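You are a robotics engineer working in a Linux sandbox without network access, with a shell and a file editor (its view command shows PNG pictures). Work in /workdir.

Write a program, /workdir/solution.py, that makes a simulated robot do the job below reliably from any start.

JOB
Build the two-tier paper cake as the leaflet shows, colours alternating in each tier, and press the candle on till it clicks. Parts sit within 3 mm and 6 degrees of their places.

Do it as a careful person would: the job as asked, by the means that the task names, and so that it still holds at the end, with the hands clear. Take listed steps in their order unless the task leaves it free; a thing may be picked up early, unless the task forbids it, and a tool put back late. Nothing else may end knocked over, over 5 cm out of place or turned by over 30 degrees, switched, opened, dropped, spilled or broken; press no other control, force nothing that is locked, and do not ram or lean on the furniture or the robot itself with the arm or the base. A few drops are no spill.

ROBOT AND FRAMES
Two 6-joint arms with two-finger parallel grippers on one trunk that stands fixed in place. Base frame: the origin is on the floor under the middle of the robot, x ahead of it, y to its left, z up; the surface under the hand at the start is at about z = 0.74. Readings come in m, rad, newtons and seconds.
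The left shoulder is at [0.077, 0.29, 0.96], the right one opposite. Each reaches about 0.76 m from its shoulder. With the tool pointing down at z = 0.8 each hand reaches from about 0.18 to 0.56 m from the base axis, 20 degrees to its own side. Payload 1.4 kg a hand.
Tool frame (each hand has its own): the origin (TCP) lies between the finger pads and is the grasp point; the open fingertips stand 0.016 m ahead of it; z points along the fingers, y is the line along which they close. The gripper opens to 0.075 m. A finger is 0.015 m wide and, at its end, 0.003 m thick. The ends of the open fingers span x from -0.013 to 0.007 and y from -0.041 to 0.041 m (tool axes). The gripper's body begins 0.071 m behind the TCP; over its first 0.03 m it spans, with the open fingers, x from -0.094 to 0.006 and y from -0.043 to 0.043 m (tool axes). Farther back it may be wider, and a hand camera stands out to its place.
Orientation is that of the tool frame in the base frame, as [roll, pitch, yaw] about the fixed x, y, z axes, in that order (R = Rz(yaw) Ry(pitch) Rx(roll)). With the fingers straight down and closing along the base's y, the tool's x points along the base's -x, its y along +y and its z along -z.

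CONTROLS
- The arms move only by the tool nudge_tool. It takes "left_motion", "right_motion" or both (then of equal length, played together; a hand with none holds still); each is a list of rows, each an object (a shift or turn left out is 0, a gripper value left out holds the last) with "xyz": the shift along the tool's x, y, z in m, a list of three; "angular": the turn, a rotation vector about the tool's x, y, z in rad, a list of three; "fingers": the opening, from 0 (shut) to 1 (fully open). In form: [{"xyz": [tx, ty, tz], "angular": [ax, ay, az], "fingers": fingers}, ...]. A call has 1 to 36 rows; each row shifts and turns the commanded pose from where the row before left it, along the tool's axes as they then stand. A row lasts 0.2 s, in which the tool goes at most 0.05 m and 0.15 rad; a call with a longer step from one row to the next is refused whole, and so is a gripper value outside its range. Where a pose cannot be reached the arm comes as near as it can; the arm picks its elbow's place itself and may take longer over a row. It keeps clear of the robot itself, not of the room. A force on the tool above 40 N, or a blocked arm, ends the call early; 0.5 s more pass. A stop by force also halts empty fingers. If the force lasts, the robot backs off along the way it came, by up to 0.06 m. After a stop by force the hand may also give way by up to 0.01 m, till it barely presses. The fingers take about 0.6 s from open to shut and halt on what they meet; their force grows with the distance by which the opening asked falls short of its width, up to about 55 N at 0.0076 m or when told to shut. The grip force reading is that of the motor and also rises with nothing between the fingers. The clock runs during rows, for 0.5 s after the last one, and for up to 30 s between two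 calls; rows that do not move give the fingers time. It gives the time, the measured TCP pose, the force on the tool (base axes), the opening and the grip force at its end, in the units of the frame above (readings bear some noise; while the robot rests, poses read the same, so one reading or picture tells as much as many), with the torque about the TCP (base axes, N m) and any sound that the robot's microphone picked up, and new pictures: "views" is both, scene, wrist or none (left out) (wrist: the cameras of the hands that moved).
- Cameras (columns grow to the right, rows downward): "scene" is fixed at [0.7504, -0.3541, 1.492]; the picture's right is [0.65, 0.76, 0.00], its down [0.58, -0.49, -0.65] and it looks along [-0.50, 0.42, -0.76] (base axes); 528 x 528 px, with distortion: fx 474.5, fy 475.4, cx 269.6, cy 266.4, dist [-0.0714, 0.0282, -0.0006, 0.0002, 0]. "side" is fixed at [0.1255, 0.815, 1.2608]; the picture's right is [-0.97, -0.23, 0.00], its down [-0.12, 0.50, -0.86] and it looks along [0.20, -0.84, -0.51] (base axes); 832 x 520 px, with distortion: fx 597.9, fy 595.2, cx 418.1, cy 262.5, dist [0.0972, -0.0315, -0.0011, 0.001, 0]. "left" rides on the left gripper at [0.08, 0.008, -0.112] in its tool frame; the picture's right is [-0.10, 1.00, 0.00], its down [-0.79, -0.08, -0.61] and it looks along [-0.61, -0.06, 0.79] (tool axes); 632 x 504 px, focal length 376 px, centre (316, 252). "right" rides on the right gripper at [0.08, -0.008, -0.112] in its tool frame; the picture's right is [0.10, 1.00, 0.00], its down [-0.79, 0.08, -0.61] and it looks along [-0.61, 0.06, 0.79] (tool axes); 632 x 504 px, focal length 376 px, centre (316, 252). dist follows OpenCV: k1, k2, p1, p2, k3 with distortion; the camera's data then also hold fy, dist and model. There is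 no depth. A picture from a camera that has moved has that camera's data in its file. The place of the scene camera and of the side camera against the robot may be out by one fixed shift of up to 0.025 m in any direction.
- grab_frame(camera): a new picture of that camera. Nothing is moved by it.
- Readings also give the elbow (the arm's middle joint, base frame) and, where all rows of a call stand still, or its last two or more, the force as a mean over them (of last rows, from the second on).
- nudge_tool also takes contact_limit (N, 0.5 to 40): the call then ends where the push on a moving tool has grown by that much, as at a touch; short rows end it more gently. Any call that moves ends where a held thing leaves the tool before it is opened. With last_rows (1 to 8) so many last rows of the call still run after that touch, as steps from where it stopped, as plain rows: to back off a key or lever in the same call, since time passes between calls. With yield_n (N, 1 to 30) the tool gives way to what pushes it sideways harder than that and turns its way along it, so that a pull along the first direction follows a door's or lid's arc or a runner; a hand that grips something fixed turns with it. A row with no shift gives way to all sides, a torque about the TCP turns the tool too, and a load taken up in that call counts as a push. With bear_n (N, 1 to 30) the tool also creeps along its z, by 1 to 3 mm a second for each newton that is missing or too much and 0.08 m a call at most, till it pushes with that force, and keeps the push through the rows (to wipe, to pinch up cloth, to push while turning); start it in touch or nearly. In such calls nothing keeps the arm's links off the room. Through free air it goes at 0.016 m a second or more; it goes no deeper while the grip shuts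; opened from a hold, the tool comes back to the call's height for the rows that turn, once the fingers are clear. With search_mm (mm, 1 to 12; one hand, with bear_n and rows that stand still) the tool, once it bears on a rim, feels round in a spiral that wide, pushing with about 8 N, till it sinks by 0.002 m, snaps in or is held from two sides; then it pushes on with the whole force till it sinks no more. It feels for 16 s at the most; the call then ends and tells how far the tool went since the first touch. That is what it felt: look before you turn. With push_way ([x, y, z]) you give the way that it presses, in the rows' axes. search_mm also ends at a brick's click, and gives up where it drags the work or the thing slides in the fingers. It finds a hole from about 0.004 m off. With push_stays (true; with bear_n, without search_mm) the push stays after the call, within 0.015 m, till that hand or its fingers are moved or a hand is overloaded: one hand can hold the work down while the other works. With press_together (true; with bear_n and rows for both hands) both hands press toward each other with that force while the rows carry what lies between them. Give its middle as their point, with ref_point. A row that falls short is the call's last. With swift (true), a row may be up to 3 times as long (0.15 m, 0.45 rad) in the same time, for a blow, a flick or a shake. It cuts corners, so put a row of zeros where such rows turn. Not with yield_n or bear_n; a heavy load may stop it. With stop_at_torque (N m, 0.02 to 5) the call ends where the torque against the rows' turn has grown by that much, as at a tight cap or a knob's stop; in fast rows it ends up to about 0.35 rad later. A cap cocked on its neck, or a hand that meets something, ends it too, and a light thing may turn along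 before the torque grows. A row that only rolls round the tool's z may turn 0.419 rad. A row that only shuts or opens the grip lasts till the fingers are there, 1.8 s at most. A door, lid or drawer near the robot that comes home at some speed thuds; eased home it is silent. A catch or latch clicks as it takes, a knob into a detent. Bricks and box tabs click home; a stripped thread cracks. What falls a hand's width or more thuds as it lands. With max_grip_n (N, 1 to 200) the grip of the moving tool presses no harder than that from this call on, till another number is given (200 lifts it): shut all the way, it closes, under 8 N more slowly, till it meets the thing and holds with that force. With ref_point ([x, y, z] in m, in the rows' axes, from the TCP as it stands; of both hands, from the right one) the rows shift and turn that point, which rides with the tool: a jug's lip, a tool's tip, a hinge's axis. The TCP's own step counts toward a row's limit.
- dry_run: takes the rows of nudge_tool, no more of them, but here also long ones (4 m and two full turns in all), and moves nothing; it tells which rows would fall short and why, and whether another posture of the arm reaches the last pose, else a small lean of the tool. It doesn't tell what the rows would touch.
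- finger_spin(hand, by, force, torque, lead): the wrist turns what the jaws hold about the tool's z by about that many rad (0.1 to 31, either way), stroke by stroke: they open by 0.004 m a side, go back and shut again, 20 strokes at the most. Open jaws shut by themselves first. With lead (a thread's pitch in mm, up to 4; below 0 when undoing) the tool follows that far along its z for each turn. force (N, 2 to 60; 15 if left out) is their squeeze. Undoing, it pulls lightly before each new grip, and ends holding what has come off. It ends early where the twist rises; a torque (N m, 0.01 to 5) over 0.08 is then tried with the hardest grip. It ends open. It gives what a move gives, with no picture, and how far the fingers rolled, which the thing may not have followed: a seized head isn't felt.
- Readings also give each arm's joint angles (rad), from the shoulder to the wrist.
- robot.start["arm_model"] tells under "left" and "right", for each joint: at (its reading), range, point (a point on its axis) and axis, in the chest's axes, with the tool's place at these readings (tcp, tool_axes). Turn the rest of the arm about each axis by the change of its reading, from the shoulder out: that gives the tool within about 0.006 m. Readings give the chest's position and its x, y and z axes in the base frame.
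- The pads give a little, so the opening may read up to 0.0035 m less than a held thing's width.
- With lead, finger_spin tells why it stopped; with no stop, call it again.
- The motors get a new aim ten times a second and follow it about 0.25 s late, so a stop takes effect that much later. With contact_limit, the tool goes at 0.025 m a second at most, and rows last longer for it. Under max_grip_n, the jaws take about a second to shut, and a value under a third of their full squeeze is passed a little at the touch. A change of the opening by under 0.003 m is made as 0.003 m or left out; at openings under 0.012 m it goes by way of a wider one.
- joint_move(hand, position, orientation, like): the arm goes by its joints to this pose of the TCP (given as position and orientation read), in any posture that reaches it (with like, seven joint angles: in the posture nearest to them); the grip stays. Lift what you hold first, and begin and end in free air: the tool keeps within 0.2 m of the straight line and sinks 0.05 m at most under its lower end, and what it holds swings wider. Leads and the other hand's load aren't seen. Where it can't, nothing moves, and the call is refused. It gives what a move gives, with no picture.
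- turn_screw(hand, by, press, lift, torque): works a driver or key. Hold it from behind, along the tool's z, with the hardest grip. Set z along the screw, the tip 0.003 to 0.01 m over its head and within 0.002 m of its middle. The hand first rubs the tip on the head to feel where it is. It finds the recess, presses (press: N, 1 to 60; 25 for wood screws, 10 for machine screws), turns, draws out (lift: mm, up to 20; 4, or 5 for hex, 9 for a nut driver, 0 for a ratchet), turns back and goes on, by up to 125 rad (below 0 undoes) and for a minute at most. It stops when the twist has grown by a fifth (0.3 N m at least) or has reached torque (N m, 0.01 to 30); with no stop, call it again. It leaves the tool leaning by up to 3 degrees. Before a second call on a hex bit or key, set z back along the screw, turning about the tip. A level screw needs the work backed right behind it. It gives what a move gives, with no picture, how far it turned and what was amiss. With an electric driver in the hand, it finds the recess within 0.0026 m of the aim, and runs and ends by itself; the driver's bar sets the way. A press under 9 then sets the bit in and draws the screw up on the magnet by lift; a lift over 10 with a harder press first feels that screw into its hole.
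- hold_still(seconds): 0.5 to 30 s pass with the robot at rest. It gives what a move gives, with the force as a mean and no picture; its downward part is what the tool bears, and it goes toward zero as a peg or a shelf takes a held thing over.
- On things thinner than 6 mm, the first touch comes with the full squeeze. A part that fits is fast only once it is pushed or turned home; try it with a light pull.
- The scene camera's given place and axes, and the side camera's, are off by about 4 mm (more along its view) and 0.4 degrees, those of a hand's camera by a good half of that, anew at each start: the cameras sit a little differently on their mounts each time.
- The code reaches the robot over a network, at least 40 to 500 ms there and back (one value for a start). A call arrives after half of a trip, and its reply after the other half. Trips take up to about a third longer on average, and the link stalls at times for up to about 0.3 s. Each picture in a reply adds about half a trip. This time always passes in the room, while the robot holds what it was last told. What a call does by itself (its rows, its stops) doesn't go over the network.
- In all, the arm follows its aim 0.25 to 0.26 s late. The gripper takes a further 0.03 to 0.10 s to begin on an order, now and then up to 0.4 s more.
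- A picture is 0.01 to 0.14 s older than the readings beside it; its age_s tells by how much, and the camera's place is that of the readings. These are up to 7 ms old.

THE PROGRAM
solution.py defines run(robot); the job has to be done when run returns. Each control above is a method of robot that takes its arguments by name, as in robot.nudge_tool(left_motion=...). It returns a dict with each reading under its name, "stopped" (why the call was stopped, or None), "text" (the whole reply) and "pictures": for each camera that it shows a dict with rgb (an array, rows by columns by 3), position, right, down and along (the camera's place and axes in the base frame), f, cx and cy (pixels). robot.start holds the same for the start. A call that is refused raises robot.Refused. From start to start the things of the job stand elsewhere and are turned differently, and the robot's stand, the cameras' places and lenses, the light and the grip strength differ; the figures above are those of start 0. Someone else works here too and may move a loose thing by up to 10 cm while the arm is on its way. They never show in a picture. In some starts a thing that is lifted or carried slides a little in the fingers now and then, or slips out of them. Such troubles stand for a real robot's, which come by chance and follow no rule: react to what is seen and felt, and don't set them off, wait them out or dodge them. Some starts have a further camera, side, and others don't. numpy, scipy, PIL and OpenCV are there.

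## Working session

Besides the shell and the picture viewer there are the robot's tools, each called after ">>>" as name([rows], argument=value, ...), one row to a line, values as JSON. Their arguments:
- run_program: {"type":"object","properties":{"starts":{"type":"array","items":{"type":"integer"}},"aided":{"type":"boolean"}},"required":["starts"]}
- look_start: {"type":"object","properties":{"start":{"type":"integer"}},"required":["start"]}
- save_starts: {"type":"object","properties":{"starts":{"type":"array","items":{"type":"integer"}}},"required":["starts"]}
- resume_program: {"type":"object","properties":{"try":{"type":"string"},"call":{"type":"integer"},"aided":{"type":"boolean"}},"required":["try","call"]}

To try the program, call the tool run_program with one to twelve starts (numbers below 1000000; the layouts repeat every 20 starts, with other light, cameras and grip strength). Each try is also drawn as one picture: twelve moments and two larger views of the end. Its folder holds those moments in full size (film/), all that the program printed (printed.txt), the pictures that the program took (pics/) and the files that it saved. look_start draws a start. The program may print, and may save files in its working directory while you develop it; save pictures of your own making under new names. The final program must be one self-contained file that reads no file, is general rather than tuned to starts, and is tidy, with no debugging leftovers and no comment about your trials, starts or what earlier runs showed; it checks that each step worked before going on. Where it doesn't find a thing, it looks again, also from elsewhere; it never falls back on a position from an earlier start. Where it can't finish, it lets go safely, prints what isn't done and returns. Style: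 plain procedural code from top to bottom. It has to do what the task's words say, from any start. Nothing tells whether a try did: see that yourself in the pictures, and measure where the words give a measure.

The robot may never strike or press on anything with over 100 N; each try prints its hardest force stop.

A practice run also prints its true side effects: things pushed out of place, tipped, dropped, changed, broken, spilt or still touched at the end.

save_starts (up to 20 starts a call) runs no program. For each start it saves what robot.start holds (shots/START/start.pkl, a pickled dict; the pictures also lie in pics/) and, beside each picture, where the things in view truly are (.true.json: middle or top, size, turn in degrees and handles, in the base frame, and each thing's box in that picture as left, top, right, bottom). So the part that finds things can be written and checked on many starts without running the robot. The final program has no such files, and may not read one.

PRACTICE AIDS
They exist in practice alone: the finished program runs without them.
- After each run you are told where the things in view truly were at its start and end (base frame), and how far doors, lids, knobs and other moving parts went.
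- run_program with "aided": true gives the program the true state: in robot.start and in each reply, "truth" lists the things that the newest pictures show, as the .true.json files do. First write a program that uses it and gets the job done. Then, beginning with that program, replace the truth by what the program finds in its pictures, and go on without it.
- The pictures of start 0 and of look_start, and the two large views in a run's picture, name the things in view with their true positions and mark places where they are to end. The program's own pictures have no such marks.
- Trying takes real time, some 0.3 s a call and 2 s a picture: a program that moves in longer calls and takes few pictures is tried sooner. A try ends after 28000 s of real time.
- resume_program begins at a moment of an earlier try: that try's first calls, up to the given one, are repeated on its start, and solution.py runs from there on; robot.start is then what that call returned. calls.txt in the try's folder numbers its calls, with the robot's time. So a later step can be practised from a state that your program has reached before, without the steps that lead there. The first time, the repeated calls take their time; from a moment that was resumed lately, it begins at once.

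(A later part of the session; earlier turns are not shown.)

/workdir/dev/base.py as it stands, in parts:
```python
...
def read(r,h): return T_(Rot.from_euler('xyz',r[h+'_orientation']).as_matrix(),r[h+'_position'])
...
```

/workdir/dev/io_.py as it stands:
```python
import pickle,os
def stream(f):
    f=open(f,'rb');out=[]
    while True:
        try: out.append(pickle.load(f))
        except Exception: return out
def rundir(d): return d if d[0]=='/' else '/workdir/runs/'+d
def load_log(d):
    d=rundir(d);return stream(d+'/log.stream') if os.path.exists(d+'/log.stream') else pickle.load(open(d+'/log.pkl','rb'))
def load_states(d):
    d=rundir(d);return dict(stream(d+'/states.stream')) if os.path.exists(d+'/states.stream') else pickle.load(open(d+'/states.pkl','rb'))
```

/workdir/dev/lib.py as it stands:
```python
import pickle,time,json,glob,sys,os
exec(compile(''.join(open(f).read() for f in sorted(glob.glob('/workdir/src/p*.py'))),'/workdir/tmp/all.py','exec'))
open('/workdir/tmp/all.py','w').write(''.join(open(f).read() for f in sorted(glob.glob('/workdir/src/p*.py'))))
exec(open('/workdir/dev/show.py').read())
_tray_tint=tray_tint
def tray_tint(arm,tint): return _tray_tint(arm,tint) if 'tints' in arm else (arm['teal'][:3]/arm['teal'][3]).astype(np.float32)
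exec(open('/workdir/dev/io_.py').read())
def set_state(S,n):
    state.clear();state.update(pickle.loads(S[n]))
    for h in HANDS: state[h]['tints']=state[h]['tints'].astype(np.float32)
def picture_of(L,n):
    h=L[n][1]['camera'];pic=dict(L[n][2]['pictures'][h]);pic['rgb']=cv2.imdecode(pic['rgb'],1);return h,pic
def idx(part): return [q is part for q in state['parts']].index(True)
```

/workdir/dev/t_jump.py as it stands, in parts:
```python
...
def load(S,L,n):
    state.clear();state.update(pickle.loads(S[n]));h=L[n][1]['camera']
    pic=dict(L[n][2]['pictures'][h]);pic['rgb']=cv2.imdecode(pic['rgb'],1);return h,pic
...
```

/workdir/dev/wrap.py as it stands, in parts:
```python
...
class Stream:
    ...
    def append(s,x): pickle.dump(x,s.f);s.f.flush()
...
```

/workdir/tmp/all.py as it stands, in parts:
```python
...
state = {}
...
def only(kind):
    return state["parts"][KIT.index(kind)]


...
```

```bash
cd /workdir && cat > tmp/a.py <<'E'
exec(open('/workdir/dev/lib.py').read())
L=load_log('047_start442')
last=None
for n,(name,kw,r) in enumerate(L):
    t=[(x['centre'],x['yaw']) for x in r.get('truth',[]) if 'drum' in x.get('name','')]
    if t and t!=last: print(n,name,t);last=t
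S=load_states('047_start442')
for n in (9,100,300,502,542,548,550,552,574):
    k=min([k for k in S if isinstance(k,int)],key=lambda k:abs(k-n));set_state(S,k)
    print(k,only('drum')['pose'][:3,3].round(1) if only('drum')['pose'] is not None else None, only('drum')['doubt'], state['left']['errors'][:6].round(3))
for n in (542,548,550,552,574):
    print(n,[(x['name'][:8],x['centre'],x['yaw']) for x in L[n][2]['truth'] if 'yellow' in x['name'] or 'board' in x['name']])
E
OMP_NUM_THREADS=1 python3 tmp/a.py 2>&1 | cut -c1-400; grep -n "" runs/047_start442/trace.txt | awk '$2>=0' | grep -E "look (left|right) 0:" | cut -c1-60 | awk '{print $2,$5,$6}' | tr '\n' ';' | cut -c1-3000
```

```text
0 start [([0.493, 0.075, 0.804], -92.0)]
8 nudge_tool [([0.451, 0.037, 0.804], -92.0)]
561 nudge_tool [([0.479, 0.049, 0.804], -91.0)]
9 [469.   87.5 745. ] False [ 0.   -0.03 -0.01 -0.01 -0.01  0.  ]
100 [423.9  26.9 745. ] False [ 0.01  0.   -0.01 -0.05 -0.01 -0.  ]
298 [424.9  27.  745.1] False [ 0.01  0.   -0.   -0.05 -0.01 -0.  ]
502 [464.1  51.7 745.2] False [ 0.01  0.   -0.   -0.05 -0.02 -0.  ]
542 [462.2  51.6 745.2] False [ 0.01  0.   -0.   -0.05 -0.02 -0.  ]
548 [462.7  51.3 745.2] False [ 0.01  0.   -0.   -0.05 -0.02 -0.  ]
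550 [462.7  51.3 745.2] False [ 0.01  0.   -0.   -0.05 -0.02 -0.  ]
552 [462.6  51.3 745.2] True [ 0.01  0.   -0.   -0.05 -0.02 -0.  ]
574 [462.6  51.3 745.2] True [ 0.01  0.   -0.   -0.05 -0.02 -0.  ]
542 [('small ti', [0.451, 0.036, 0.823], 12.0), ('small ye', [0.477, 0.051, 0.824], 27.0), ('small ye', [0.449, 0.005, 0.824], -92.0), ('small ye', [0.424, 0.053, 0.824], 147.0)]
548 [('small ti', [0.451, 0.036, 0.823], 12.0), ('small ye', [0.477, 0.051, 0.824], 27.0), ('small ye', [0.449, 0.005, 0.824], -92.0), ('small ye', [0.424, 0.053, 0.824], 147.0)]
550 [('small ti', [0.451, 0.036, 0.823], 12.0), ('small ye', [0.477, 0.051, 0.824], 27.0), ('small ye', [0.449, 0.005, 0.824], -92.0), ('small ye', [0.424, 0.053, 0.824], 147.0)]
552 [('small ti', [0.451, 0.036, 0.823], 12.0), ('small ye', [0.477, 0.051, 0.824], 27.0), ('small ye', [0.449, 0.005, 0.824], -92.0), ('small ye', [0.424, 0.053, 0.824], 147.0)]
574 [('small ti', [0.48, 0.049, 0.823], 8.0), ('small ye', [0.507, 0.062, 0.824], 24.0), ('small ye', [0.476, 0.018, 0.824], -96.0), ('small ye', [0.456, 0.069, 0.824], 146.0)]
0 left 0:0.83;9 right 0:0.84;11 right 0:0.83;17 left 0:0.84;19 left 0:0.83;21 left 0:0.83;23 left 0:0.84;25 left 0:0.84;32 right 0:0.15?;34 right 0:0.83;37 right 0:0.85;47 right 0:0.83;51 left 0:0.03?;61 right 0:0.83;81 left 0:0.07?;92 left 0:0.84;94 left 0:0.83;96 left 0:0.81;98 left 0:0.82;100 left 0:0.82;103 left 0:0.80;105 left 0:0.79;108 left 0:0.81;110 left 0:0.81;113 left 0:0.78;131 left 0:0.82;133 left 0:0.83;135 left 0:0.83;137 left 0:0.83;140 left 0:0.83;142 left 0:0.83;146 left 0:0.82;148 left 0:0.80;150 left 0:0.80;152 left 0:0.78;154 left 0:0.76;157 left 0:0.81;159 left 0:0.81;162 left 0:0.82;166 left 0:0.81;169 left 0:0.82;184 left 0:0.84;186 left 0:0.82;189 left 0:0.80;195 left 0:0.81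;198 left 0:0.83;209 left 0:0.82;211 left 0:0.80;215 left 0:0.80;224 left 0:0.81;227 left 0:0.81;229 left 0:0.81;231 left 0:0.85;233 left 0:0.84;235 left 0:0.84;241 left 0:0.84;245 left 0:0.82;247 left 0:0.83;250 left 0:0.81;256 left 0:0.81;259 left 0:0.81;271 left 0:0.78;273 left 0:0.75;276 left 0:0.77;281 left 0:0.78;284 left 0:0.80;286 left 0:0.82;288 left 0:0.83;290 left 0:0.83;292 left 0:0.82;296 left 0:0.75;298 left 0:0.73;305 left 0:0.73;310 left 0:0.73;320 left 0:0.79;332 left 0:0.80;339 left 0:0.67;348 left 0:0.82;351 left 0:0.86;353 left 0:0.82;362 right 0:0.05?;367 left 0:0.79?;369 left 0:0.78;377 right 0:0.09?;382 left 0:0.79?;384 left 0:0.80;390 right 0:0.02?;395 left 0:0.79?;397 left 0:0.80;402 right 0:0.75;404 right 0:0.84;414 right 0:0.79;454 right 0:0.80;456 right 0:0.81;458 right 0:0.81;460 right 0:0.76;476 right 0:0.72;478 right 0:0.70;480 right 0:0.63;482 right 0:0.62;505 right 0:0.75;507 right 0:0.74;509 right 0:0.74;511 right 0:0.75;550 left 0:0.18?;552 left 0:0.12?;554 left 0:0.13?;556 left 0:0.13?;558 left 0:0.14?;560 left 0:0.12?;570 left 0:0.14?;572 left 0:0.24?;574 left 0:0.18?;596 left 0:0.23?;598 left 0:0.17?;620 left 0:0.22?;622 left 0:0.17?;624 left 0:0.22?;626 left 0:0.24?;628 left 0:0.36?;630 left 0:0.36?;637 right 0:0.11?;639 right 0:0.07?;642 right 0:0.10?;649 left 0:0.16?;656 right 0:0.15?;662 left 0:0.22?;672 right 0:0.13?;675 right 0:0.17?;682 left 0:0.24?;684 left 0:0.31?;687 left 0:0.24?;689 left 0:0.18?;691 left 0:0.22?;695 left 0:0.32?;699 left 0:0.19?;706 right 0:0.08?;708 right 0:0.09?;711 right 0:0.03?;716 left 0:0.28?;721 right 0:0.13?;740 right 0:0.09?;745 left 0:0.24?;752 left 0:0.21?;755 left 0:0.24?;757 left 0:0.25?;759 left 0:0.84;785 left 0:0.21?;787 left 0:0.25?;805 left 0:0.24?;807 left 0:0.24?;814 right 0:0.06?;819 right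 0:0.06?;824 left 0:0.26?;826 left 0:0.25?;828 left 0:0.24?;830 left 0:0.39?;832 left 0:0.41?;834 left 0:0.44?;841 right 0:0.11?;843 right 0:0.06?;846 right 0:0.06?;851 left 0:0.55?;858 right 0:0.15?;864 left 0:0.09?;874 right 0:0.09?;877 right 0:0.14?;884 left 0:0.40?;886 left 0:0.24?;889 left 0:0.33?;891 left 0:0.35?;893 left 0:0.25?;897 left 0:0.54?;901 left 0:0.16?;908 right 0:0.08?;910 right 0:0.08?;913 right 0:0.04?;918 left 0:0.46?;923 right 0:0.13?;942 right 0:0.09?;947 left
```

```bash
cd /workdir && cat src/p7*.py
```

```text
# ---------------------------------------------------------------- the cake

SEATS = {"pink": (0, 90, 180, 270), "brown": (45, 135, 225, 315), "board": (0,),
         "yellow": (30, 150, 270), "white": (90, 210, 330), "candle": (0,)}
DOWEL_TOP = 117.5
NEAT = 0.6


def only(kind):
    return state["parts"][KIT.index(kind)]


def seated(kinds=SEATS):
    return [part for part in state["parts"] if part["kind"] in kinds and part["seat"] is not None]


def cake():
    return [only("drum")] + seated()


def base_of(kind):
    return only("drum" if kind in LARGE + ("board",) else "board")


def phase_of(tier, seat=None):
    """How a tier is turned, going by the wedges beside a seat or else by all of its wedges."""
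    mates = [part for part in seated(tier) if part["seat"] != seat]
    beside = [part for part in mates if seat is not None and abs(wrapped((part["seat"] - seat) * DEGREE)) < 1.1]
    if not mates:
        return state["phase"] if tier == LARGE else phase_of(LARGE)
    spans = [carried(part["pose"], 1.2 * MODELS[part["kind"]]["middle"]) - base_of(tier[0])["pose"][:3, 3]
             for part in beside or mates]
    angles = [np.arctan2(span[1], span[0]) - part["seat"] * DEGREE for span, part in zip(spans, beside or mates)]
    return np.angle(np.exp(1j * np.array(angles)).sum())


def seat_pose(kind, seat, whole_tier=False):
    """Where a part belongs."""
    base = base_of(kind)
    model = MODELS[base["kind"]]
    if MODELS[kind]["round"]:
        height = carried(base["pose"], model["hub"] * UP)[2]
        return frame(np.r_[carried(only("drum")["pose"], DOWEL_TOP * UP)[:2], height])
    tier, outward = (LARGE, 0.9) if kind in LARGE else (SMALL, -0.2)
    angle = phase_of(tier, None if whole_tier else seat) + seat * DEGREE
    return frame(carried(base["pose"], model["floor"] * UP), angle * UP) @ frame((outward, 0, 0))


def offset_of(part, goal):
    """How far a part's middle lies from where goal has it, in the axes of goal, and how far it is turned."""
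    shift = carried(inv(goal), middle_of(part)) - MODELS[part["kind"]]["middle"]
    return shift, turn_between(part["kind"], goal, pose_of(part))


def shake_cake(shift):
    """Allow that a touch has shifted the drum with all that is on it, and turned the board."""
    loosen_level(cake(), shift, shift / 100)
    if seated(SMALL):
        loosen_level(seated(("board",) + SMALL), 0.1 * shift, shift / 25)


def shake_tier(kind):
    """Allow that a wedge of this kind has pushed the others of its tier."""
    shake_cake(0.5)
    for mate in seated(LARGE if kind in LARGE else SMALL):
        loosen_level([mate], 0.6, 0.01)


def floor_height(kind):
    """How high a part of this kind stands when it is on the cake."""
    drum, board = MODELS["drum"], MODELS["board"]
    above_board = board["floor"] if kind in SMALL else board["hub"] if kind == "candle" else 0
    return TRAY_HEIGHT + (drum["floor"] if kind in LARGE else drum["hub"] + above_board)


def attach(hand, part, pose):
    """Note that the fingers have closed on a part that had this pose in the tool frame."""
    model = MODELS[part["kind"]]
    part.update(hand=hand, seat=None, looks=None)
    put(part, shifted(pose, (0, -carried(pose, model["grip"] + 6 * UP)[1], 0)))
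    loosen([part], pads_of(part), (0.5, 0.25, 0.5, 0.008, 0.008, 0.02))


def detach(part, height):
    """Note that a part has been let go, to stand level at this height."""
    pose, middle = pose_of(part), MODELS[part["kind"]]["middle"]
    part.update(hand=None, fell=False)
    put(part, frame(np.r_[carried(pose, middle)[:2], height + middle[2]], heading(pose) * UP) @ frame(-middle))
    loosen_level([part], 1.0, 0.03, *((3, 0.08) if "stub" in MODELS[part["kind"]] else ()))
    if part["kind"] in ("board", "candle") and part["seat"] is not None:
        tie_to_dowel(part)


def lose(part):
    """Note that a part has dropped, and may lie any way up."""
    part.update(seat=None, doubt=True, fell=True)
    state["falls"][part["kind"]] = {"place": middle_of(part), "share": 0.18}


def tie_to_dowel(part):
    """A part that is threaded on the dowel shares the drum's axis."""
    drum = only("drum")
    put(part, frame(np.r_[drum["pose"][:2, 3], floor_height(part["kind"])]))
    link = np.eye(SIZE)
    link[part["columns"], drum["columns"]] = adjoint(inv(centre_of(part)) @ centre_of(drum))
    state["spread"] = link @ state["spread"] @ link.T
    loosen_level([part], 0.25, 0)


# ---------------------------------------------------------------- finding

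MIDDLE = [(410, 80), (540, 80), (260, 80)]
SURVEY = [(330, 270), (470, 270), (330, -150), (470, -150), (220, -120), (220, 300), (600, -120), (600, 270),
          (280, 450), (450, 450), (280, -310), (450, -310)]
VIEWS_OF_FALLEN = [(0.9, 0.5), (0, -0.4), (-0.9, 0.5), (0, 0.1)]
VIEWS_OF_CAKE = [(0.4, -0.1), (-0.4, 0.35), (0.8, 0.35), (-0.8, 0.1)]


def look_at(place, distance=350.0, hand=None, twist=0.0, best_lean=-0.1):
    """Look down on a place of the table, with the nearer hand if none is named."""
    hand = hand or nearer_hand(place)
    arm, target, stands = state[hand], np.r_[place[:2], TRAY_HEIGHT], []
    out, points, cylinders = target - arm["points"][0], gripper_points(FULL_GAP), obstacles(hand)
    for lean in np.arange(-0.5, 0.8, 0.1):
        tool = tool_pose(NONE, 0.6 * np.arctan2(out[1], out[0]) + twist, lean)
        tool = shifted(tool, target - carried(tool, arm["mount"][:3, 3] + distance * np.array([-0.34, 0, 0.94])))
        too_near = max(250 - tool[0, 3], 0)
        tool[0, 3] += too_near
        while clearance(carried(tool, points), cylinders) < 10:
            tool[2, 3] += 10
        joints = joints_for(arm, tool)[0]
        clear = distance > 320 or toward_leaflet(carried(tool, points)) < 10
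        if clear and joints[2] > LEAST_ELBOW and joint_room(arm, joints) > 0.06:
            stands.append((abs(lean - best_lean) + too_near / 100, tool))
    if not stands:
        return None
    use(hand)
    travel(hand, min(stands, key=lambda stand: stand[0])[1], None if held_by(hand) else FULL_GAP)
    return look(hand)


def link_arms():
    """Show the drum to each hand from two sides: it has no look-alike, so it ties their views together."""
    drum = only("drum")
    for hand in HANDS[::-1]:
        views = 0
        for place, twist in zip(MIDDLE + SURVEY, 8 * [0.4, -0.4]):
            look_at(place if drum["doubt"] else middle_of(drum), 330, hand, twist)
            views += (drum["match"] or 0) > GOOD_MATCH
            if views == 2:
                break
        else:
            return False
    state["linked"] = True
    return True


def recentre():
    """Pictures fix only how things lie to one another: shift all so that the hands are, on average, as read."""
    shift = np.zeros(3)
    for arm in (state[hand] for hand in HANDS):
        joints = model_joints(arm, tool_pose((380, arm["points"][0, 1] / 2, 800)))[0]
        shift[:2] += (chain(arm, joints)[0] - true_tool(arm, joints)[0])[:2, 3] / 2
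    for hand in HANDS:
        state[hand]["errors"][STAND][:3] += shift
    for part in known_parts():
        part["pose"] = shifted(part["pose"], shift)
    state["tray"] += shift[:2]


def look_round(part, place, bar):
    """See a place from several sides, and try whether a lost part lies there in any attitude."""
    views = []
    for twist, lean in VIEWS_OF_FALLEN:
        view = look_at(place, 270, twist=twist, best_lean=lean)
        if not part["doubt"]:
            return
        views += [view] * (view is not None)
    if len(views) > 1:
        pose, score = best_attitude(views, part["kind"], place)
        if score > bar:
            put(part, pose)
            loosen([part], centre_of(part), (2, 2, 2, 0.04, 0.04, 0.04))
            part.update(doubt=False, fell=True)


def search(parts):
    """Look from one place after another until all of these parts are found, or one that has fallen."""
    known = [part for part in parts if part["pose"] is not None]
    for distance, twist, bar in ((350, 0, GOOD_MATCH), (290, 0.5, GOOD_MATCH), (320, -0.5, FAIR_MATCH)):
        for part in known:
            if part["doubt"] and not any(other["fell"] and not other["doubt"] for other in parts):
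                look_at(middle_of(part), distance, twist=twist)
                if part["doubt"] and (part["fell"] or twist) and part["kind"] in state["falls"]:
                    look_round(part, state["falls"][part["kind"]]["place"], bar)
                if part["doubt"] and twist and part["kind"] != "drum":
                    look_round(part, middle_of(part), bar)
        for place in MIDDLE[:1] + SURVEY + MIDDLE:
            if not any(part["doubt"] for part in parts) or any(part["fell"] and not part["doubt"] for part in parts):
                return
            look_at(place, distance, twist=twist)


# ---------------------------------------------------------------- handling

def let_go(hand, height):
    """Open the fingers, rise, and see where the part stands."""
    part = held_by(hand)
    detach(part, height)
    set_fingers(hand, gap_now(hand) + 14)
    lift(hand, 65 if part["kind"] == "candle" else 45)
    look(hand)


def clear_of_slab(part, pose):
    """The pose, drawn out from under the robot's slab."""
    nearest = carried(pose, MODELS[part["kind"]]["edges"][:, :3])[:, 0].min()
    return shifted(pose, (max(SLAB[0] + 17 - nearest, 0), 0, 0))


def stays_put(way):
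    """Look again whether the part is still where the carry was planned for."""
    look(way["hand"])
    shift, turn = offset_of(way["part"], way["source"])
    return not way["part"]["doubt"] and norm(shift) < 12 and turn < 0.25


def close_on(way):
    """Close the fingers on a part's grip and give its pose in the tool frame. None if it has moved or is missed."""
    hand, part, grasp = way["hand"], way["part"], way["grasp"]
    model = MODELS[part["kind"]]
    just_above = (model["bulk"][:, 2].max() - model["grip"][2] + 6) * UP
    if lies(part):
        just_above = -model["size"] * (part["pose"] @ grasp)[:3, 2]
    use(hand)
    travel(hand, hover_of(part["pose"] @ grasp, max(50, just_above[2] + 15)), width_of(part) + OPEN_BY)
    loosen_level([part], 1.5, 0.03, *((5, 0.08) if askew(part) else ()))
    if not stays_put(way) or part["match"] is None:
        return None
    glide(hand, shifted(part["pose"] @ grasp, just_above), 6)
    if not stays_put(way):
        return None
    settle(hand, shifted(part["pose"] @ grasp, just_above), NONE, 2.5, 5)
    glide(hand, part["pose"] @ grasp, 6)
    if not stays_put(way) or (tool_now(hand) - part["pose"] @ grasp)[2, 3] > 9:
        return None
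    settle(hand, part["pose"] @ grasp, NONE, 1.2, 1.3)
    pose = inv(tool_now(hand)) @ part["pose"]
    if norm((pose @ grasp)[:3, 3]) > 4.5:
        return None
    set_fingers(hand, 0, max_grip_n=10)
    if abs(gap_now(hand) - width_of(part)) > 3.5:
        loosen_level([part], 4, 0.1)
        return None
    return pose


def pick_up(way):
    """Grip a part and lift it. False if that did not work."""
    hand, part, pose = way["hand"], way["part"], close_on(way)
    if pose is None:
        return False
    attach(hand, part, pose)
    look_holding(hand)
    place = pose_of(part)
    drawn = clear_of_slab(part, place)
    if norm(drawn - place) > 1:
        bring(hand, shifted(place, 9 * UP), 3)
        bring(hand, shifted(drawn, 11 * UP), 4)
    bring(hand, shifted(drawn, 20 * UP), 6)
    return True


def back_off(way):
    """Let go and rise with no part set in place, and count it against that grasp."""
    hand, part = way["hand"], way["part"]
    if part["hand"]:
        detach(part, TRAY_HEIGHT)
        lose(part)
    elif lies(part):
        lose(part)
    set_fingers(hand, width_of(part) + OPEN_BY)
    lift(hand, 50)
    look(hand)
    part["failed"].append({"hand": hand, "spin": way["spin"]})


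def tool_for(part, pose):
    """The tool's pose that gives the held part this pose, and the point of the tool at the part's foot.

    A part that has swung in the fingers may put that out of reach; it is then tipped about its foot.
    """
    arm, tool = state[part["hand"]], pose @ inv(part["pose"])
    foot = carried(part["pose"], MODELS[part["kind"]]["middle"] * (1, 1, 0))
    pivot = frame(carried(tool, foot))
    axis = np.cross(pivot[:3, 3] - arm["points"][0], UP)
    for _ in range(20):
        if joints_for(arm, tool)[0][2] < LEAST_ELBOW - 0.03:
            tool = pivot @ frame(NONE, 0.5 * DEGREE * axis / norm(axis)) @ inv(pivot) @ tool
    return tool, foot


def bring(hand, pose, step=8.0, free=True):
    glide(hand, tool_for(held_by(hand), pose)[0], step, free=free)


def hold_at(hand, pose, level, upward):
    return settle(hand, *tool_for(held_by(hand), pose), level, upward)


def set_down(hand, rest):
    """Stand the held part at a free place."""
    rest = clear_of_slab(held_by(hand), rest)
    travel(hand, tool_for(held_by(hand), shifted(rest, 60 * UP))[0])
    look_holding(hand)
    bring(hand, shifted(rest, 10 * UP))
    look(hand)
    bring(hand, shifted(rest, -UP), 3, False)
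    let_go(hand, TRAY_HEIGHT + MODELS[held_by(hand)["kind"]].get("stub", 0))


def set_upright(way):
    """Stand a lying wedge on an edge of its bottom, and draw the fingers off so that it tips onto that."""
    hand, part, pose = way["hand"], way["part"], close_on(way)
    if pose is None:
        back_off(way)
        return
    part.update(hand=hand, pose=pose)
    lift(hand, 50)
    travel(hand, shifted(way["goal"] @ inv(pose), 50 * UP))
    look(hand)
    glide(hand, way["goal"] @ inv(pose), 4, free=False)
    detach(part, TRAY_HEIGHT)
    lose(part)
    set_fingers(hand, gap_now(hand) + OPEN_BY)
    glide(hand, drawn_off(tool_now(hand)), 4, free=False)
    lift(hand, 60)


def cake_stays(hand, tool):
    """Take the tool to a pose over the cake. False if the cake is not where it was."""
    use(hand)
    travel(hand, tool)
    before = middle_of(only("drum"))
    shake_cake(1.0)
    (look_holding if held_by(hand) else look)(hand)
    return not only("drum")["doubt"] and norm(middle_of(only("drum")) - before) < 15


def has_swung(way):
    """Whether the held part has turned so far between the pads that it has to be gripped anew."""
    return norm(rotation_vector(way["part"]["pose"] @ way["grasp"])) > 0.33


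def outer_rise(part, goal):
    """How far the outer end of a wedge is above where goal has it."""
    return carried(inv(goal) @ pose_of(part), MODELS[part["kind"]]["middle"] * (2, 1, 0))[2]


def seat_wedge(way):
    """Lower a wedge beside its seat, slide it in toward the hub over the rim, and set it down."""
    hand, part, kind = way["hand"], way["part"], way["part"]["kind"]
    model, base = MODELS[kind], MODELS[base_of(kind)["kind"]]
    over_rim = base["rim"] - base["floor"] + 5

    def goal(outward, upward):
        return seat_pose(kind, way["seat"]) @ frame((outward, 0, upward))

    if not cake_stays(hand, tool_for(part, goal(model["aside"], model["rise"]))[0]):
        return False
    for inward, slack in ((0.8, 2.2), (1.4, 2.2), (2.2, 3), (3.2, 3)):
        bring(hand, goal(model["aside"], model["height"] + 6), 6, False)
        look_holding(hand)
        if has_swung(way):
            break
        hold_at(hand, goal(model["aside"], model["height"] + 6), 1.5, 3)
        bring(hand, goal(model["aside"] - 2, over_rim + 9), 6)
        if offset_of(part, goal(0, over_rim + 9))[0][2] > 5.5:
            continue
        bring(hand, goal(-inward, over_rim), 2.5, False)
        shake_cake(0.5)
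        look(hand)
        hold_at(hand, goal(-inward, over_rim), 0.8, 2)
        bring(hand, goal(-inward, -1.5), 3, False)
        shake_tier(kind)
        look(hand)
        if outer_rise(part, goal(0, 0)) < slack:
            if norm(offset_of(part, goal(0, 0))[0][:2]) > 0.9:
                hold_at(hand, goal(0, 0), 0.5, 2)
                shake_cake(1.0)
            part["seat"] = way["seat"]
            let_go(hand, floor_height(kind))
            return True
    lift(hand, 50)
    return False


def trim(way):
    """Take a seated wedge by its rose and slide it to its place."""
    hand, part, pose = way["hand"], way["part"], close_on(way)
    if pose is None:
        back_off(way)
        return
    attach(hand, part, pose)
    look_holding(hand)
    hold_at(hand, seat_pose(part["kind"], way["seat"], True), 0.4, 2)
    shake_tier(part["kind"])
    part["seat"] = way["seat"]
    let_go(hand, floor_height(part["kind"]))


def over_dowel(way, height, aside=NONE):
    """The pose of a round part at a height over the dowel's tip."""
    tip = carried(only("drum")["pose"], DOWEL_TOP * UP)
    return frame(tip + height * UP + aside, heading(way["goal"]) * UP)


def thread(way):
    """Bring the hole of the held part over the dowel and lower it until the dowel is in. False if it stays out."""
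    hand, part = way["hand"], way["part"]
    if not cake_stays(hand, tool_for(part, over_dowel(way, MODELS[part["kind"]]["hover"]))[0]):
        return False
    for aside in np.vstack([NONE, NONE, 1.5 * spokes(4), 2.8 * spokes(7)]):
        bring(hand, over_dowel(way, 3, aside), 4)
        for _ in range(3):
            look_holding(hand)
            if norm((inv(over_dowel(way, 3, aside)) @ pose_of(part))[:2, 3]) < 0.5:
                break
            hold_at(hand, over_dowel(way, 3, aside), 0.4, 1.5)
        bring(hand, over_dowel(way, -9, aside), 2, False)
        shake_cake(0.3)
        look_holding(hand)
        if has_swung(way):
            break
        if offset_of(part, over_dowel(way, 0))[0][2] < -2.5:
            return True
    lift(hand, 25)
    return False


def shows_on_cake(part):
    """Whether a threaded part is seen where it belongs, from one side or another."""
    for twist, lean in VIEWS_OF_CAKE:
        if (part["match"] or 0) > FAIR_MATCH:
            break
        shake_cake(1.0)
        look_at(middle_of(only("drum")), 290, twist=twist, best_lean=lean)
    return (part["match"] or 0) > FAIR_MATCH


def seat_board(way):
    """Thread the board on the dowel, let it down onto the lower tier, and see from above that it lies there."""
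    hand, part = way["hand"], way["part"]
    if not thread(way):
        return False
    for depth, slack in ((1, 3), (6, 3), (14, 5)):
        bring(hand, over_dowel(way, MODELS["drum"]["hub"] - DOWEL_TOP - depth), 4, False)
        shake_cake(1.0)
        look_holding(hand)
        if pose_of(part)[2, 3] < floor_height("board") + slack:
            part["seat"] = 0
            let_go(hand, floor_height("board"))
            if not shows_on_cake(part):
                lose(part)
            return True
    bring(hand, over_dowel(way, 20), 4, False)
    return False


def seat_candle(way):
    """Set the candle on the dowel and press harder step by step until it clicks."""
    hand, part, state["clicked"] = way["hand"], way["part"], False
    if not thread(way):
        return False
    set_fingers(hand, 0, max_grip_n=200)
    tool, foot = tool_for(part, over_dowel(way, floor_height("candle") - TRAY_HEIGHT - DOWEL_TOP))
    for force in range(4, 40, 4):
        if state["clicked"] or not press(hand, tool, foot, [force - 2] + 4 * [force]):
            break
    press(hand, tool, foot, np.linspace(force, 0, 6))
    look_holding(hand)
    if not state["clicked"] and pose_of(part)[2, 3] > floor_height("candle") + 1.5:
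        bring(hand, over_dowel(way, 20), 4, False)
        return False
    part["seat"] = 0
    let_go(hand, floor_height("candle"))
    return True


def carry(way):
    """Do one planned carry; a part that finds no seat goes back to where it came from."""
    hand, part, state["way"] = way["hand"], way["part"], way
    try:
        if part["seat"] is not None:
            trim(way)
        elif lies(part):
            set_upright(way)
        elif not pick_up(way):
            back_off(way)
        elif way["seat"] is None:
            set_down(hand, way["goal"])
        elif not {"board": seat_board, "candle": seat_candle}.get(part["kind"], seat_wedge)(way):
            set_down(hand, rest_for(way))
    except InterruptedError as slip:
        print(slip)
        back_off(way)


def twist_of_tiers():
    """How far the upper tier has to turn to stand to the lower one as in the leaflet."""
    return wrapped(phase_of(LARGE) - phase_of(SMALL))


def turn_board(higher):
    """Take the board by the top of its tube, above the wedges, and turn the upper tier right."""
    board = only("board")
    way = way_in_place(board, higher)
    if way is None:
        return
    if close_on(way) is not None:
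        turn = board["pose"] @ frame(NONE, twist_of_tiers() * UP) @ inv(board["pose"])
        glide(way["hand"], turn @ tool_now(way["hand"]), free=False)
        for part in seated(SMALL):
            part["pose"] = turn @ part["pose"]
    shake_cake(1.5)
    back_off(way)


def misfit(part):
    """How badly a part sits on the cake: 1 is the limit, and under NEAT it is left alone."""
    shift, turn = offset_of(part, seat_pose(part["kind"], part["seat"], True))
    return max(norm(shift) / 2.8, turn / (5.5 * DEGREE)) + part["doubt"]


def on_cake(part):
    return norm((middle_of(part) - middle_of(only("drum")))[:2]) < MODELS["drum"]["size"]


def worst_of(tier, limit):
    """Look over a tier, from several sides if need be. Give the wedge that sits worst, if that is beyond limit."""
    for twist, lean in VIEWS_OF_CAKE:
        for part in seated(tier):
            loosen_level([part], 0.7, 0.015)
        look_at(middle_of(only("drum")), 290, twist=twist, best_lean=lean)
        worst = max(seated(tier), key=misfit)
        if misfit(worst) < limit:
            return None
        if twist < 0 and not worst["doubt"]:
            break
    return worst


def inspect(tier, limit):
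    """Slide the wedges of a tier right. One that stays amiss gives up its seat, to be set anew."""
    for _ in range(5):
        part = worst_of(tier, limit)
        if part is None or part["fixes"] >= (4 if misfit(part) > 1 else 2):
            return
        part["fixes"] += 1
        way = None if part["doubt"] or part["fixes"] > 2 else way_in_place(part)
        if way:
            carry(way)
        elif part["doubt"]:
            lose(part)
        elif misfit(part) > 1:
            part["seat"] = None
        if part["seat"] is None:
            return


def next_kind():
    return next((kind for kind in SEATS if len(seated([kind])) < len(SEATS[kind])), None)


def next_way(parts, seats):
    """Plan for a fallen part first. One that lies waits until the others have made room, unless it is on the cake."""
    urgent = [part for part in parts if on_cake(part) or part["fell"] and not lies(part)]
    for group in (urgent, parts):
        standing = [part for part in group if not lies(part)]
        way = plan(standing, seats) if standing else None
        for part in group:
            way = way or (way_upright(part) if lies(part) else None)
        if way:
            return way
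    return way_aside(parts[0])


def take_bearings():
    """Find the parts, and choose how the cake is to be turned. Give the reason if that fails."""
    for hand in HANDS:
        study(hand, state["robot"].start["pictures"][hand])
    for hand in HANDS:
        anchor(hand)
        park(hand)
    if not link_arms():
        return "the drum was not found"
    recentre()
    search(state["parts"])
    headings = [heading(part["pose"]) for part in known_parts() if part["kind"] in LARGE]
    state["phase"] = np.angle(np.exp(4j * np.array(headings)).sum()) / 4
    return None


def build():
    """Seat the parts in the leaflet's order. Give the reason if that can't go on."""
    most = tries = turns = 0
    while next_kind():
        kind, tries = next_kind(), 1 if len(seated()) > most else tries + 1
        most = max(most, len(seated()))
        if tries > 10:
            return f"the {kind} part could not be set in its place"
        if kind == "candle" and abs(twist_of_tiers()) > 2.5 * DEGREE and turns < 3:
            turn_board(7 + 3 * turns)
            inspect(SMALL, NEAT)
            turns += 1
            continue
        parts = [part for part in state["parts"] if part["kind"] == kind and part["seat"] is None]
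        seats = [seat for seat in SEATS[kind] if seat not in [part["seat"] for part in seated([kind])]]
        recentre()
        search([only("drum")])
        search(parts)
        parts = [part for part in parts if not part["doubt"]]
        if not parts or only("drum")["doubt"]:
            return f"the {'drum' if parts else kind + ' part'} was not found"
        way = next_way(parts, seats)
        if way is None:
            for part in parts:
                part.update(doubt=True, failed=[])
            continue
        # The board will hide the cake from the camera, so the empty hand first takes its bearings from there.
        if kind == "board" and way["seat"] is not None:
            if not cake_stays(way["hand"], over_dowel(way, MODELS[kind]["hover"]) @ way["grasp"]):
                continue
        carry(way)
        tier = SMALL if seated(["board"]) else LARGE
        if next_kind() != kind and kind != "board":
            inspect(tier, NEAT)
        elif any(misfit(part) > 1 for part in seated(tier)):
            inspect(tier, 1)
    return None


def withdraw():
    """Set down what the working hand may still hold, and take it out of the way."""
    hand = state["working"]
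    if hand:
        anchor(hand)
        if held_by(hand):
            set_down(hand, rest_for(state["way"]))
        set_fingers(hand, gap_now(hand) + OPEN_BY)
        park(hand)


def report(trouble):
    missing = [part["kind"] for part in state["parts"][1:] if part["seat"] is None]
    crooked = [part["kind"] for part in seated() if misfit(part) > 1 and not part["doubt"]]
    if trouble:
        print(f"Not done, as {trouble}. Not on the cake: {', '.join(missing) or 'nothing'}.")
    elif crooked:
        print(f"The cake is built, but these parts may not sit right: {', '.join(crooked)}.")
    else:
        print("The cake is built and the candle is on.")


def run(robot):
    state.update(robot=robot, working=None, linked=False, clicked=False, falls={})
    start_filter(robot.start)
    try:
        trouble = take_bearings() or build()
    except Exception as error:
        trouble = f"a step failed: {error}"
    try:
        withdraw()
    except (robot.Refused, InterruptedError) as error:
        print(f"The hand could not be taken clear: {error}")
    report(trouble)
```

```bash
cd /workdir && awk '$1<=100' runs/047_start442/trace.txt | grep -vE "glide|settle" | cut -c1-200 | head -70
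```

```text
   0    0.0 look left 0:0.83 
   0    0.0 look right  
   3    5.8 travel left [250. 440. 960.] [ 2.1 -0.  -0.5  0.4 -0.2  0.2] q [-0.45  0.1   1.8   1.28  1.59 -0.45]
   6    9.6 travel right [ 250. -360.  960.] [-0.6 -1.6  0.2  0.1 -0.1  0. ] q [-0.26 -0.12  2.01  1.24  1.57 -0.26]
   8   15.4 travel right [405.  25. 924.] [ 0.5 -1.2 -0.4 -0.1  0.1 -0.5] q [ 0.75  0.71  1.07  1.06  1.54 -0.09]
   9   15.4 look right 0:0.84 
  10   19.2 travel right [396.  88. 932.] [ 0.5 -0.8 -0.  -0.1  0.2 -0.2] q [0.8  0.83 0.82 1.34 1.7  0.75]
  11   19.2 look right 0:0.83 
  14   28.4 travel right [ 250. -360.  960.] [ 1.7 -0.3  1.1 -0.5 -0.5  0.4] q [-0.4  -0.15  2.09  1.18  1.56 -0.41]
  16   34.2 travel left [398.  68. 933.] [ 0.2  0.   1.4 -0.2  0.  -0.3] q [0.57 0.69 1.08 1.26 1.7  0.67]
  17   34.2 look left 0:0.84 
  18   38.1 travel left [384.  82. 939.] [-1.1  1.   0.4 -0.1  0.   0. ] q [ 0.59  0.73  0.99  1.38  1.56 -0.14]
  19   38.1 look left 0:0.83 
  20   41.8 travel left [350.  92. 957.] [ 1.1  0.1 -0.   0.2 -0.2  0.1] q [0.54 0.49 1.29 1.31 1.6  0.23]
  21   41.8 look left 0:0.83 1:0.83 5:0.80 10:0.80 11:0.75 12:0.76 13:0.76 14:0.80 
  22   47.7 travel left [312. 263. 965.] [-1.7  0.3  1.5  0.1  0.2 -0.3] q [0.1  0.32 1.54 1.44 1.58 0.05]
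  23   47.7 look left 0:0.84 1:0.86 2:0.81 3:0.79 5:0.84 6:0.81 7:0.75 16:0.75 
  24   52.4 travel left [409. 264. 957.] [ 0.5 -2.   4.7 -0.1 -0.7 -0.1] q [0.07 0.5  1.26 1.32 1.58 0.04]
  25   52.4 look left 0:0.84 1:0.81 2:0.83 3:0.81 4:0.82 5:0.82 6:0.82 7:0.79 8:0.82 
  27   59.1 travel left [250. 440. 960.] [ 0.1 -0.4 -3.2 -0.   0.2  0.2] q [-0.51  0.12  1.81  1.28  1.59 -0.49]
  29   62.9 travel right [ 311. -149.  964.] [-1.4  0.2 -0.3 -0.   0.  -0.3] q [0.48 0.21 1.7  1.31 1.54 0.18]
  30   62.9 RELOOK
  32   65.4 look right 0:0.15? 2:0.29 5:0.08 10:0.67 11:0.72 12:0.04? 13:0.80 14:0.67 15:0.74 16:0.03? 
  33   70.9 travel right [ 430. -151.  961.] [-1.4 -0.3 -1.1 -0.1  0.2  0.6] q [0.35 0.54 1.21 1.38 1.56 0.14]
  34   70.9 look right 0:0.83 10:0.70 11:0.73 12:0.78 13:0.84 14:0.83 15:0.77 16:0.72 
  36   76.3 travel right [ 250. -101.  963.] [ 0.8 -0.1 -1.1 -0.1 -0.  -0.4] q [0.74 0.33 1.61 1.47 1.49 0.25]
  37   76.3 look right 0:0.85 6:0.06 7:0.39 10:0.65 12:0.79 14:0.81 
  39   81.3 travel right [ 250. -360.  960.] [-0.2 -0.5  1.4 -0.1 -0.1  0.2] q [-0.33 -0.23  2.11  1.24  1.57 -0.32]
  41   84.4 travel left [250. 291. 966.] [-1.4  1.3  0.1 -0.   0.3  0.3] q [-0.01  0.16  1.78  1.47  1.58  0.01]
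  42   84.4 look left 3:0.81 5:0.84 6:0.84 11:0.04 16:0.05? 
  44   88.8 travel left [250. 440. 960.] [ 0.6 -1.4 -0.6  0.1  0.1  0.3] q [-0.5   0.12  1.8   1.29  1.58 -0.49]
  46   93.8 travel right [ 519. -129.  949.] [-0.2 -1.  -1.4  0.1  0.  -0.1] q [0.33 0.77 0.86 1.29 1.6  0.15]
  47   93.8 look right 0:0.83 9:0.82 16:0.72 
  49  102.4 travel right [ 250. -360.  960.] [ 1.  -1.2  1.1 -0.2 -0.2  0.1] q [-0.33 -0.23  2.12  1.23  1.57 -0.31]
  50  106.8 travel left [498. 265. 941.] [ 0.1  0.   1.1 -0.3 -0.1 -0.1] q [0.05 0.7  1.03 1.16 1.58 0.03]
  51  106.8 look left 0:0.03? 1:0.81 2:0.78 8:0.83 
  53  113.0 travel left [267. 436. 965.] [-0.4 -0.2 -1.3 -0.2  0.3 -0.3] q [-0.51  0.28  1.62  1.42  1.6  -0.14]
  54  113.0 look left 1:0.84 2:0.82 3:0.80 4:0.81 5:0.79 6:0.82 7:0.79 
  55  116.2 travel left [392. 428. 957.] [ 0.9  0.1  1.5  0.2 -0.4  0.2] q [-0.35  0.53  1.24  1.32  1.57 -0.11]
  56  116.2 look left 1:0.81 2:0.81 3:0.71 4:0.83 5:0.80 6:0.82 7:0.76 8:0.82 
  58  120.8 travel left [250. 440. 960.] [ 1.3  0.7 -1.3  0.1 -0.  -0.2] q [-0.51  0.12  1.8   1.28  1.58 -0.5 ]
  60  123.2 travel right [ 263. -303.  964.] [-0.2 -0.2 -0.9  0.1  0.2 -0. ] q [-0.07 -0.12  2.04  1.31  1.57 -0.02]
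  61  123.2 look right 0:0.83 10:0.70 12:0.67 14:0.82 
  61  123.2 PLAN left pink#2 seat 180 lean 0 spin 75 cost 0.37  cpu 2.4
  63  128.4 travel right [ 250. -360.  960.] [ 1.1  0.8 -0.2 -0.1  0.1 -0.3] q [-0.32 -0.21  2.1   1.24  1.57 -0.3 ]
  66  137.1 travel left [479. 312. 853.] [-0.3 -0.6 -0.5 -0.1  0.1 -0.1] q [-0.13  0.86  1.12  1.22  1.58  1.13]
  67  137.1 look left 1:0.77 2:0.80 4:0.85 5:0.80 6:0.73 7:0.74 8:0.77 
  69  139.7 look left 1:0.80 2:0.78 4:0.86 5:0.81 6:0.82 7:0.70 8:0.77 
  71  142.1 look left 1:0.85 2:0.77 5:0.80 6:0.82 7:0.70 8:0.72 
  75  147.9 look left 1:0.85 4:0.86 5:0.79 6:0.82 7:0.70 8:0.70 held [17.5 67.2 58.6] [ 109.8 -142.5    1.2]
  76  150.3 PICK True gap 18.9 11.4
  78  160.9 travel left [384.  58. 876.] [-0.6 -1.7 -2.7 -0.1  0.3  0. ] q [ 0.67  0.75  1.21  1.25  1.57 -1.2 ]
  79  160.9 RELOOK
  81  163.4 look left 0:0.07? held [16.9 67.9 58.4] [ 109.6 -142.6    1.4]
  83  175.3 travel left [479. 312. 864.] [-1.1 -0.1 -0.9  0.   0.4 -0.3] q [-0.14  0.87  1.07  1.27  1.55  1.12]
  84  175.3 look left 1:0.79 4:0.82 5:0.78 6:0.72 7:0.75 8:0.81 held [15.7 67.9 59. ] [-109.   142.    -2.8]
  86  178.8 look left 1:0.83 4:0.80 5:0.81 6:0.82 7:0.69 8:0.75 held [16.9 67.9 58.4] [ 109.6 -142.6    1.5]
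  90  185.4 look left 1:0.78 2:0.80 4:0.82 5:0.81 6:0.72 7:0.72 8:0.78 
  91  192.2 travel left [386.  70. 950.] [-1.  -0.1 -1.5 -0.1  0.4  0.1] q [0.54 0.59 1.17 1.24 1.61 0.23]
  92  192.2 look left 0:0.84 1:0.82 5:0.82 9:0.69 10:0.78 11:0.75 13:0.78 14:0.24 16:0.03? 
  92  192.2 PLAN left pink#3 seat 90 lean 0 spin 345 cost 0.04  cpu 2.5
  93  200.8 travel left [379. 237. 853.] [-1.6 -0.4 -0.2  0.  -0.1  0.3] q [ 0.17  0.57  1.61  1.01  1.58 -0.12]
  94  200.8 look left 0:0.83 2:0.81 3:0.80 4:0.83 5:0.78 6:0.79 8:0.83 9:0.71 
  96  204.1 look left 0:0.81 2:0.82 3:0.78 5:0.73 6:0.79 
  98  206.8 look left 0:0.82 2:0.82 3:0.78 5:0.62 6:0.80 
 100  210.3 look left 0:0.82 2:0.82 6:0.81 held [ 66.6 -17.7  58.2] [ 23.3 178.3   0. ]
```

```bash
cd /workdir && cat dev/io_.py | head -30; ls runs | sed 's/_start.*//' | sort | uniq -c | tr '\n' ' '; echo; ls runs/*/log.stream | wc -l; cat dev/t_slips2.py | head -40
```

```text
import pickle,os
def stream(f):
    f=open(f,'rb');out=[]
    while True:
        try: out.append(pickle.load(f))
        except Exception: return out
def rundir(d): return d if d[0]=='/' else '/workdir/runs/'+d
def load_log(d):
    d=rundir(d);return stream(d+'/log.stream') if os.path.exists(d+'/log.stream') else pickle.load(open(d+'/log.pkl','rb'))
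def load_states(d):
    d=rundir(d);return dict(stream(d+'/states.stream')) if os.path.exists(d+'/states.stream') else pickle.load(open(d+'/states.pkl','rb'))
      1 002       1 003       1 004       1 005       1 007       1 008       2 009       1 010       1 011       1 012       1 013       2 014       6 015       1 016       6 017      10 018       1 019       2 020       2 021       2 022      10 023       1 024       2 025       4 026       6 027      10 028       8 029       4 030      12 031      12 032      12 033       8 034      12 035       1 036       1 037      12 038       4 039       6 040       8 041      12 042       8 043       8 044       8 045       8 046      12 047 
74
import glob,re
for d in sorted(glob.glob('/workdir/runs/0[2-9]*')):
    try: L=open(d+'/trace.txt').read().split('\n')
    except: continue
    for i,l in enumerate(L):
        if 'held thing left' in l and '!!' in l:
            ks=[j for j,x in enumerate(L[:i]) if ' PLAN ' in x and 'PLAN None' not in x]
            if not ks: continue
            k=ks[-1];plan=L[k].split()
            if any('TOSS' in x for x in L[k:i]): continue
            ph='travel' if any(' PICK ' in x for x in L[k:i]) else 'lift'
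            if any(' travel ' in x for x in L[k:i][max([j for j,x in enumerate(L[k:i]) if ' PICK ' in x]+[999]):]): ph='later'
            row=re.search(r'row (\d+)',l).group(1)
            z=[int(re.search(r'glide z(\d+)',x).group(1))-50 for x in L[i:i+4] if 'glide z' in x]
            nxt=[x for x in L[i:] if re.search(' (PLAN|ROUND|UPRIGHT) ',x)]
            print(d[14:17]+'/'+d.split('start')[1],plan[4].split('#')[0],ph,'row',row,'z',z[:1],nxt[0].split()[2] if nxt else None,end=' | ')
```

```bash
cd /workdir && cat > dev/t_moves.py <<'E'
import glob,pickle,numpy as np,sys
def it(f):
    f=open(f,'rb')
    while True:
        try: yield pickle.load(f)
        except Exception: return
for d in sorted(glob.glob('/workdir/runs/04[2-7]*/log.stream')):
    last={};out=[]
    for n,(name,kw,r) in enumerate(it(d)):
        tr=r.get('truth',[])
        tools=[np.array(r[h+'_position']) for h in('left','right') if h+'_position' in r]
        if tools: T=tools
        for x in tr:
            k=x['name'];c=np.array(x['centre'])
            if sum(y['name']==k for y in tr)>1 : 
                continue
            if k in last and np.linalg.norm(c-last[k][0])>0.012 and abs(c[2]-last[k][0][2])<0.002 and c[2]<0.81 and min(np.linalg.norm(t-c) for t in T)>0.09 and ('drum' in k or 'board' in k or 'candle' in k or last[k][2]>=0):
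                out.append('%s@%d(%d) %.0fmm %.0fdeg'%(k.replace('small ','s').replace('large ','l').replace(' wedge','')[:12],n,last[k][2],1000*np.linalg.norm(c-last[k][0]),x.get('yaw',0)-last[k][1]))
            last[k]=(c,x.get('yaw',0),n)
    print(d.split('/')[3].replace('_start','/'),out[:4])
    if len(sys.argv)>1: print([x['name'] for x in tr]);break
E
OMP_NUM_THREADS=1 python3 dev/t_moves.py 1 | cut -c1-900
```

```text
042/360 []
['gold cake drum', 'large pink cake wedge', 'large brown cake wedge', 'large pink cake wedge', 'large brown cake wedge', 'large pink cake wedge', 'large brown cake wedge', 'large pink cake wedge', 'large brown cake wedge', 'small tier board', 'small yellow cake wedge', 'small white cake wedge', 'small yellow cake wedge', 'small white cake wedge', 'small yellow cake wedge', 'small white cake wedge']
```

```bash
cd /workdir && cat > dev/t_moves.py <<'E'
import glob,pickle,numpy as np,sys
def it(f):
    f=open(f,'rb')
    while True:
        try: yield pickle.load(f)
        except Exception: return
for d in sorted(glob.glob('/workdir/runs/04[2-7]*/log.stream')):
    last=None;out=[];T=[];near={}
    for n,(name,kw,r) in enumerate(it(d)):
        tr=r.get('truth',[])
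        tools=[np.array(r[h+'_position']) for h in('left','right') if h+'_position' in r]
        if len(tr)!=16: continue
        C=np.array([x['centre'] for x in tr]);Y=np.array([x.get('yaw',0) for x in tr])
        for i in range(16):
            if tools and min(np.linalg.norm(t-C[i]) for t in tools)<0.075: near[i]=n
        if last is not None:
            for i in range(16):
                dd=np.linalg.norm(C[i]-last[0][i])
                if dd>0.008 and abs(C[i,2]-last[0][i,2])<0.002 and n-near.get(i,-99)>3 and (i==0 or C[i,2]<0.78):
                    out.append('#%d@%d %.0fmm %.0f°'%(i,n,1000*dd,Y[i]-last[1][i]))
        last=(C,Y,n)
    if out: print(d.split('/')[3].replace('_start','/'),*out[:4],end=' | ')
E
time OMP_NUM_THREADS=1 python3 dev/t_moves.py | cut -c1-6000
```

```text
042/360 #1@127 31mm 2° | 043/346 #5@49 31mm -355° | 043/355 #6@288 17mm 14° | 044/349 #6@117 52mm -1° | 044/357 #12@446 8mm 1° #12@447 70mm 4° | 044/372 #7@72 54mm 0° | 045/381 #5@50 58mm -3° | 045/385 #3@41 34mm 11° | 046/418 #10@444 46mm 0° | 047/421 #15@468 51mm 2° | 047/426 #13@470 64mm 18° | 047/437 #7@60 37mm 1° | 047/442 #0@8 57mm 0° | 
real	0m7.558s
user	0m4.129s
sys	0m1.399s
```

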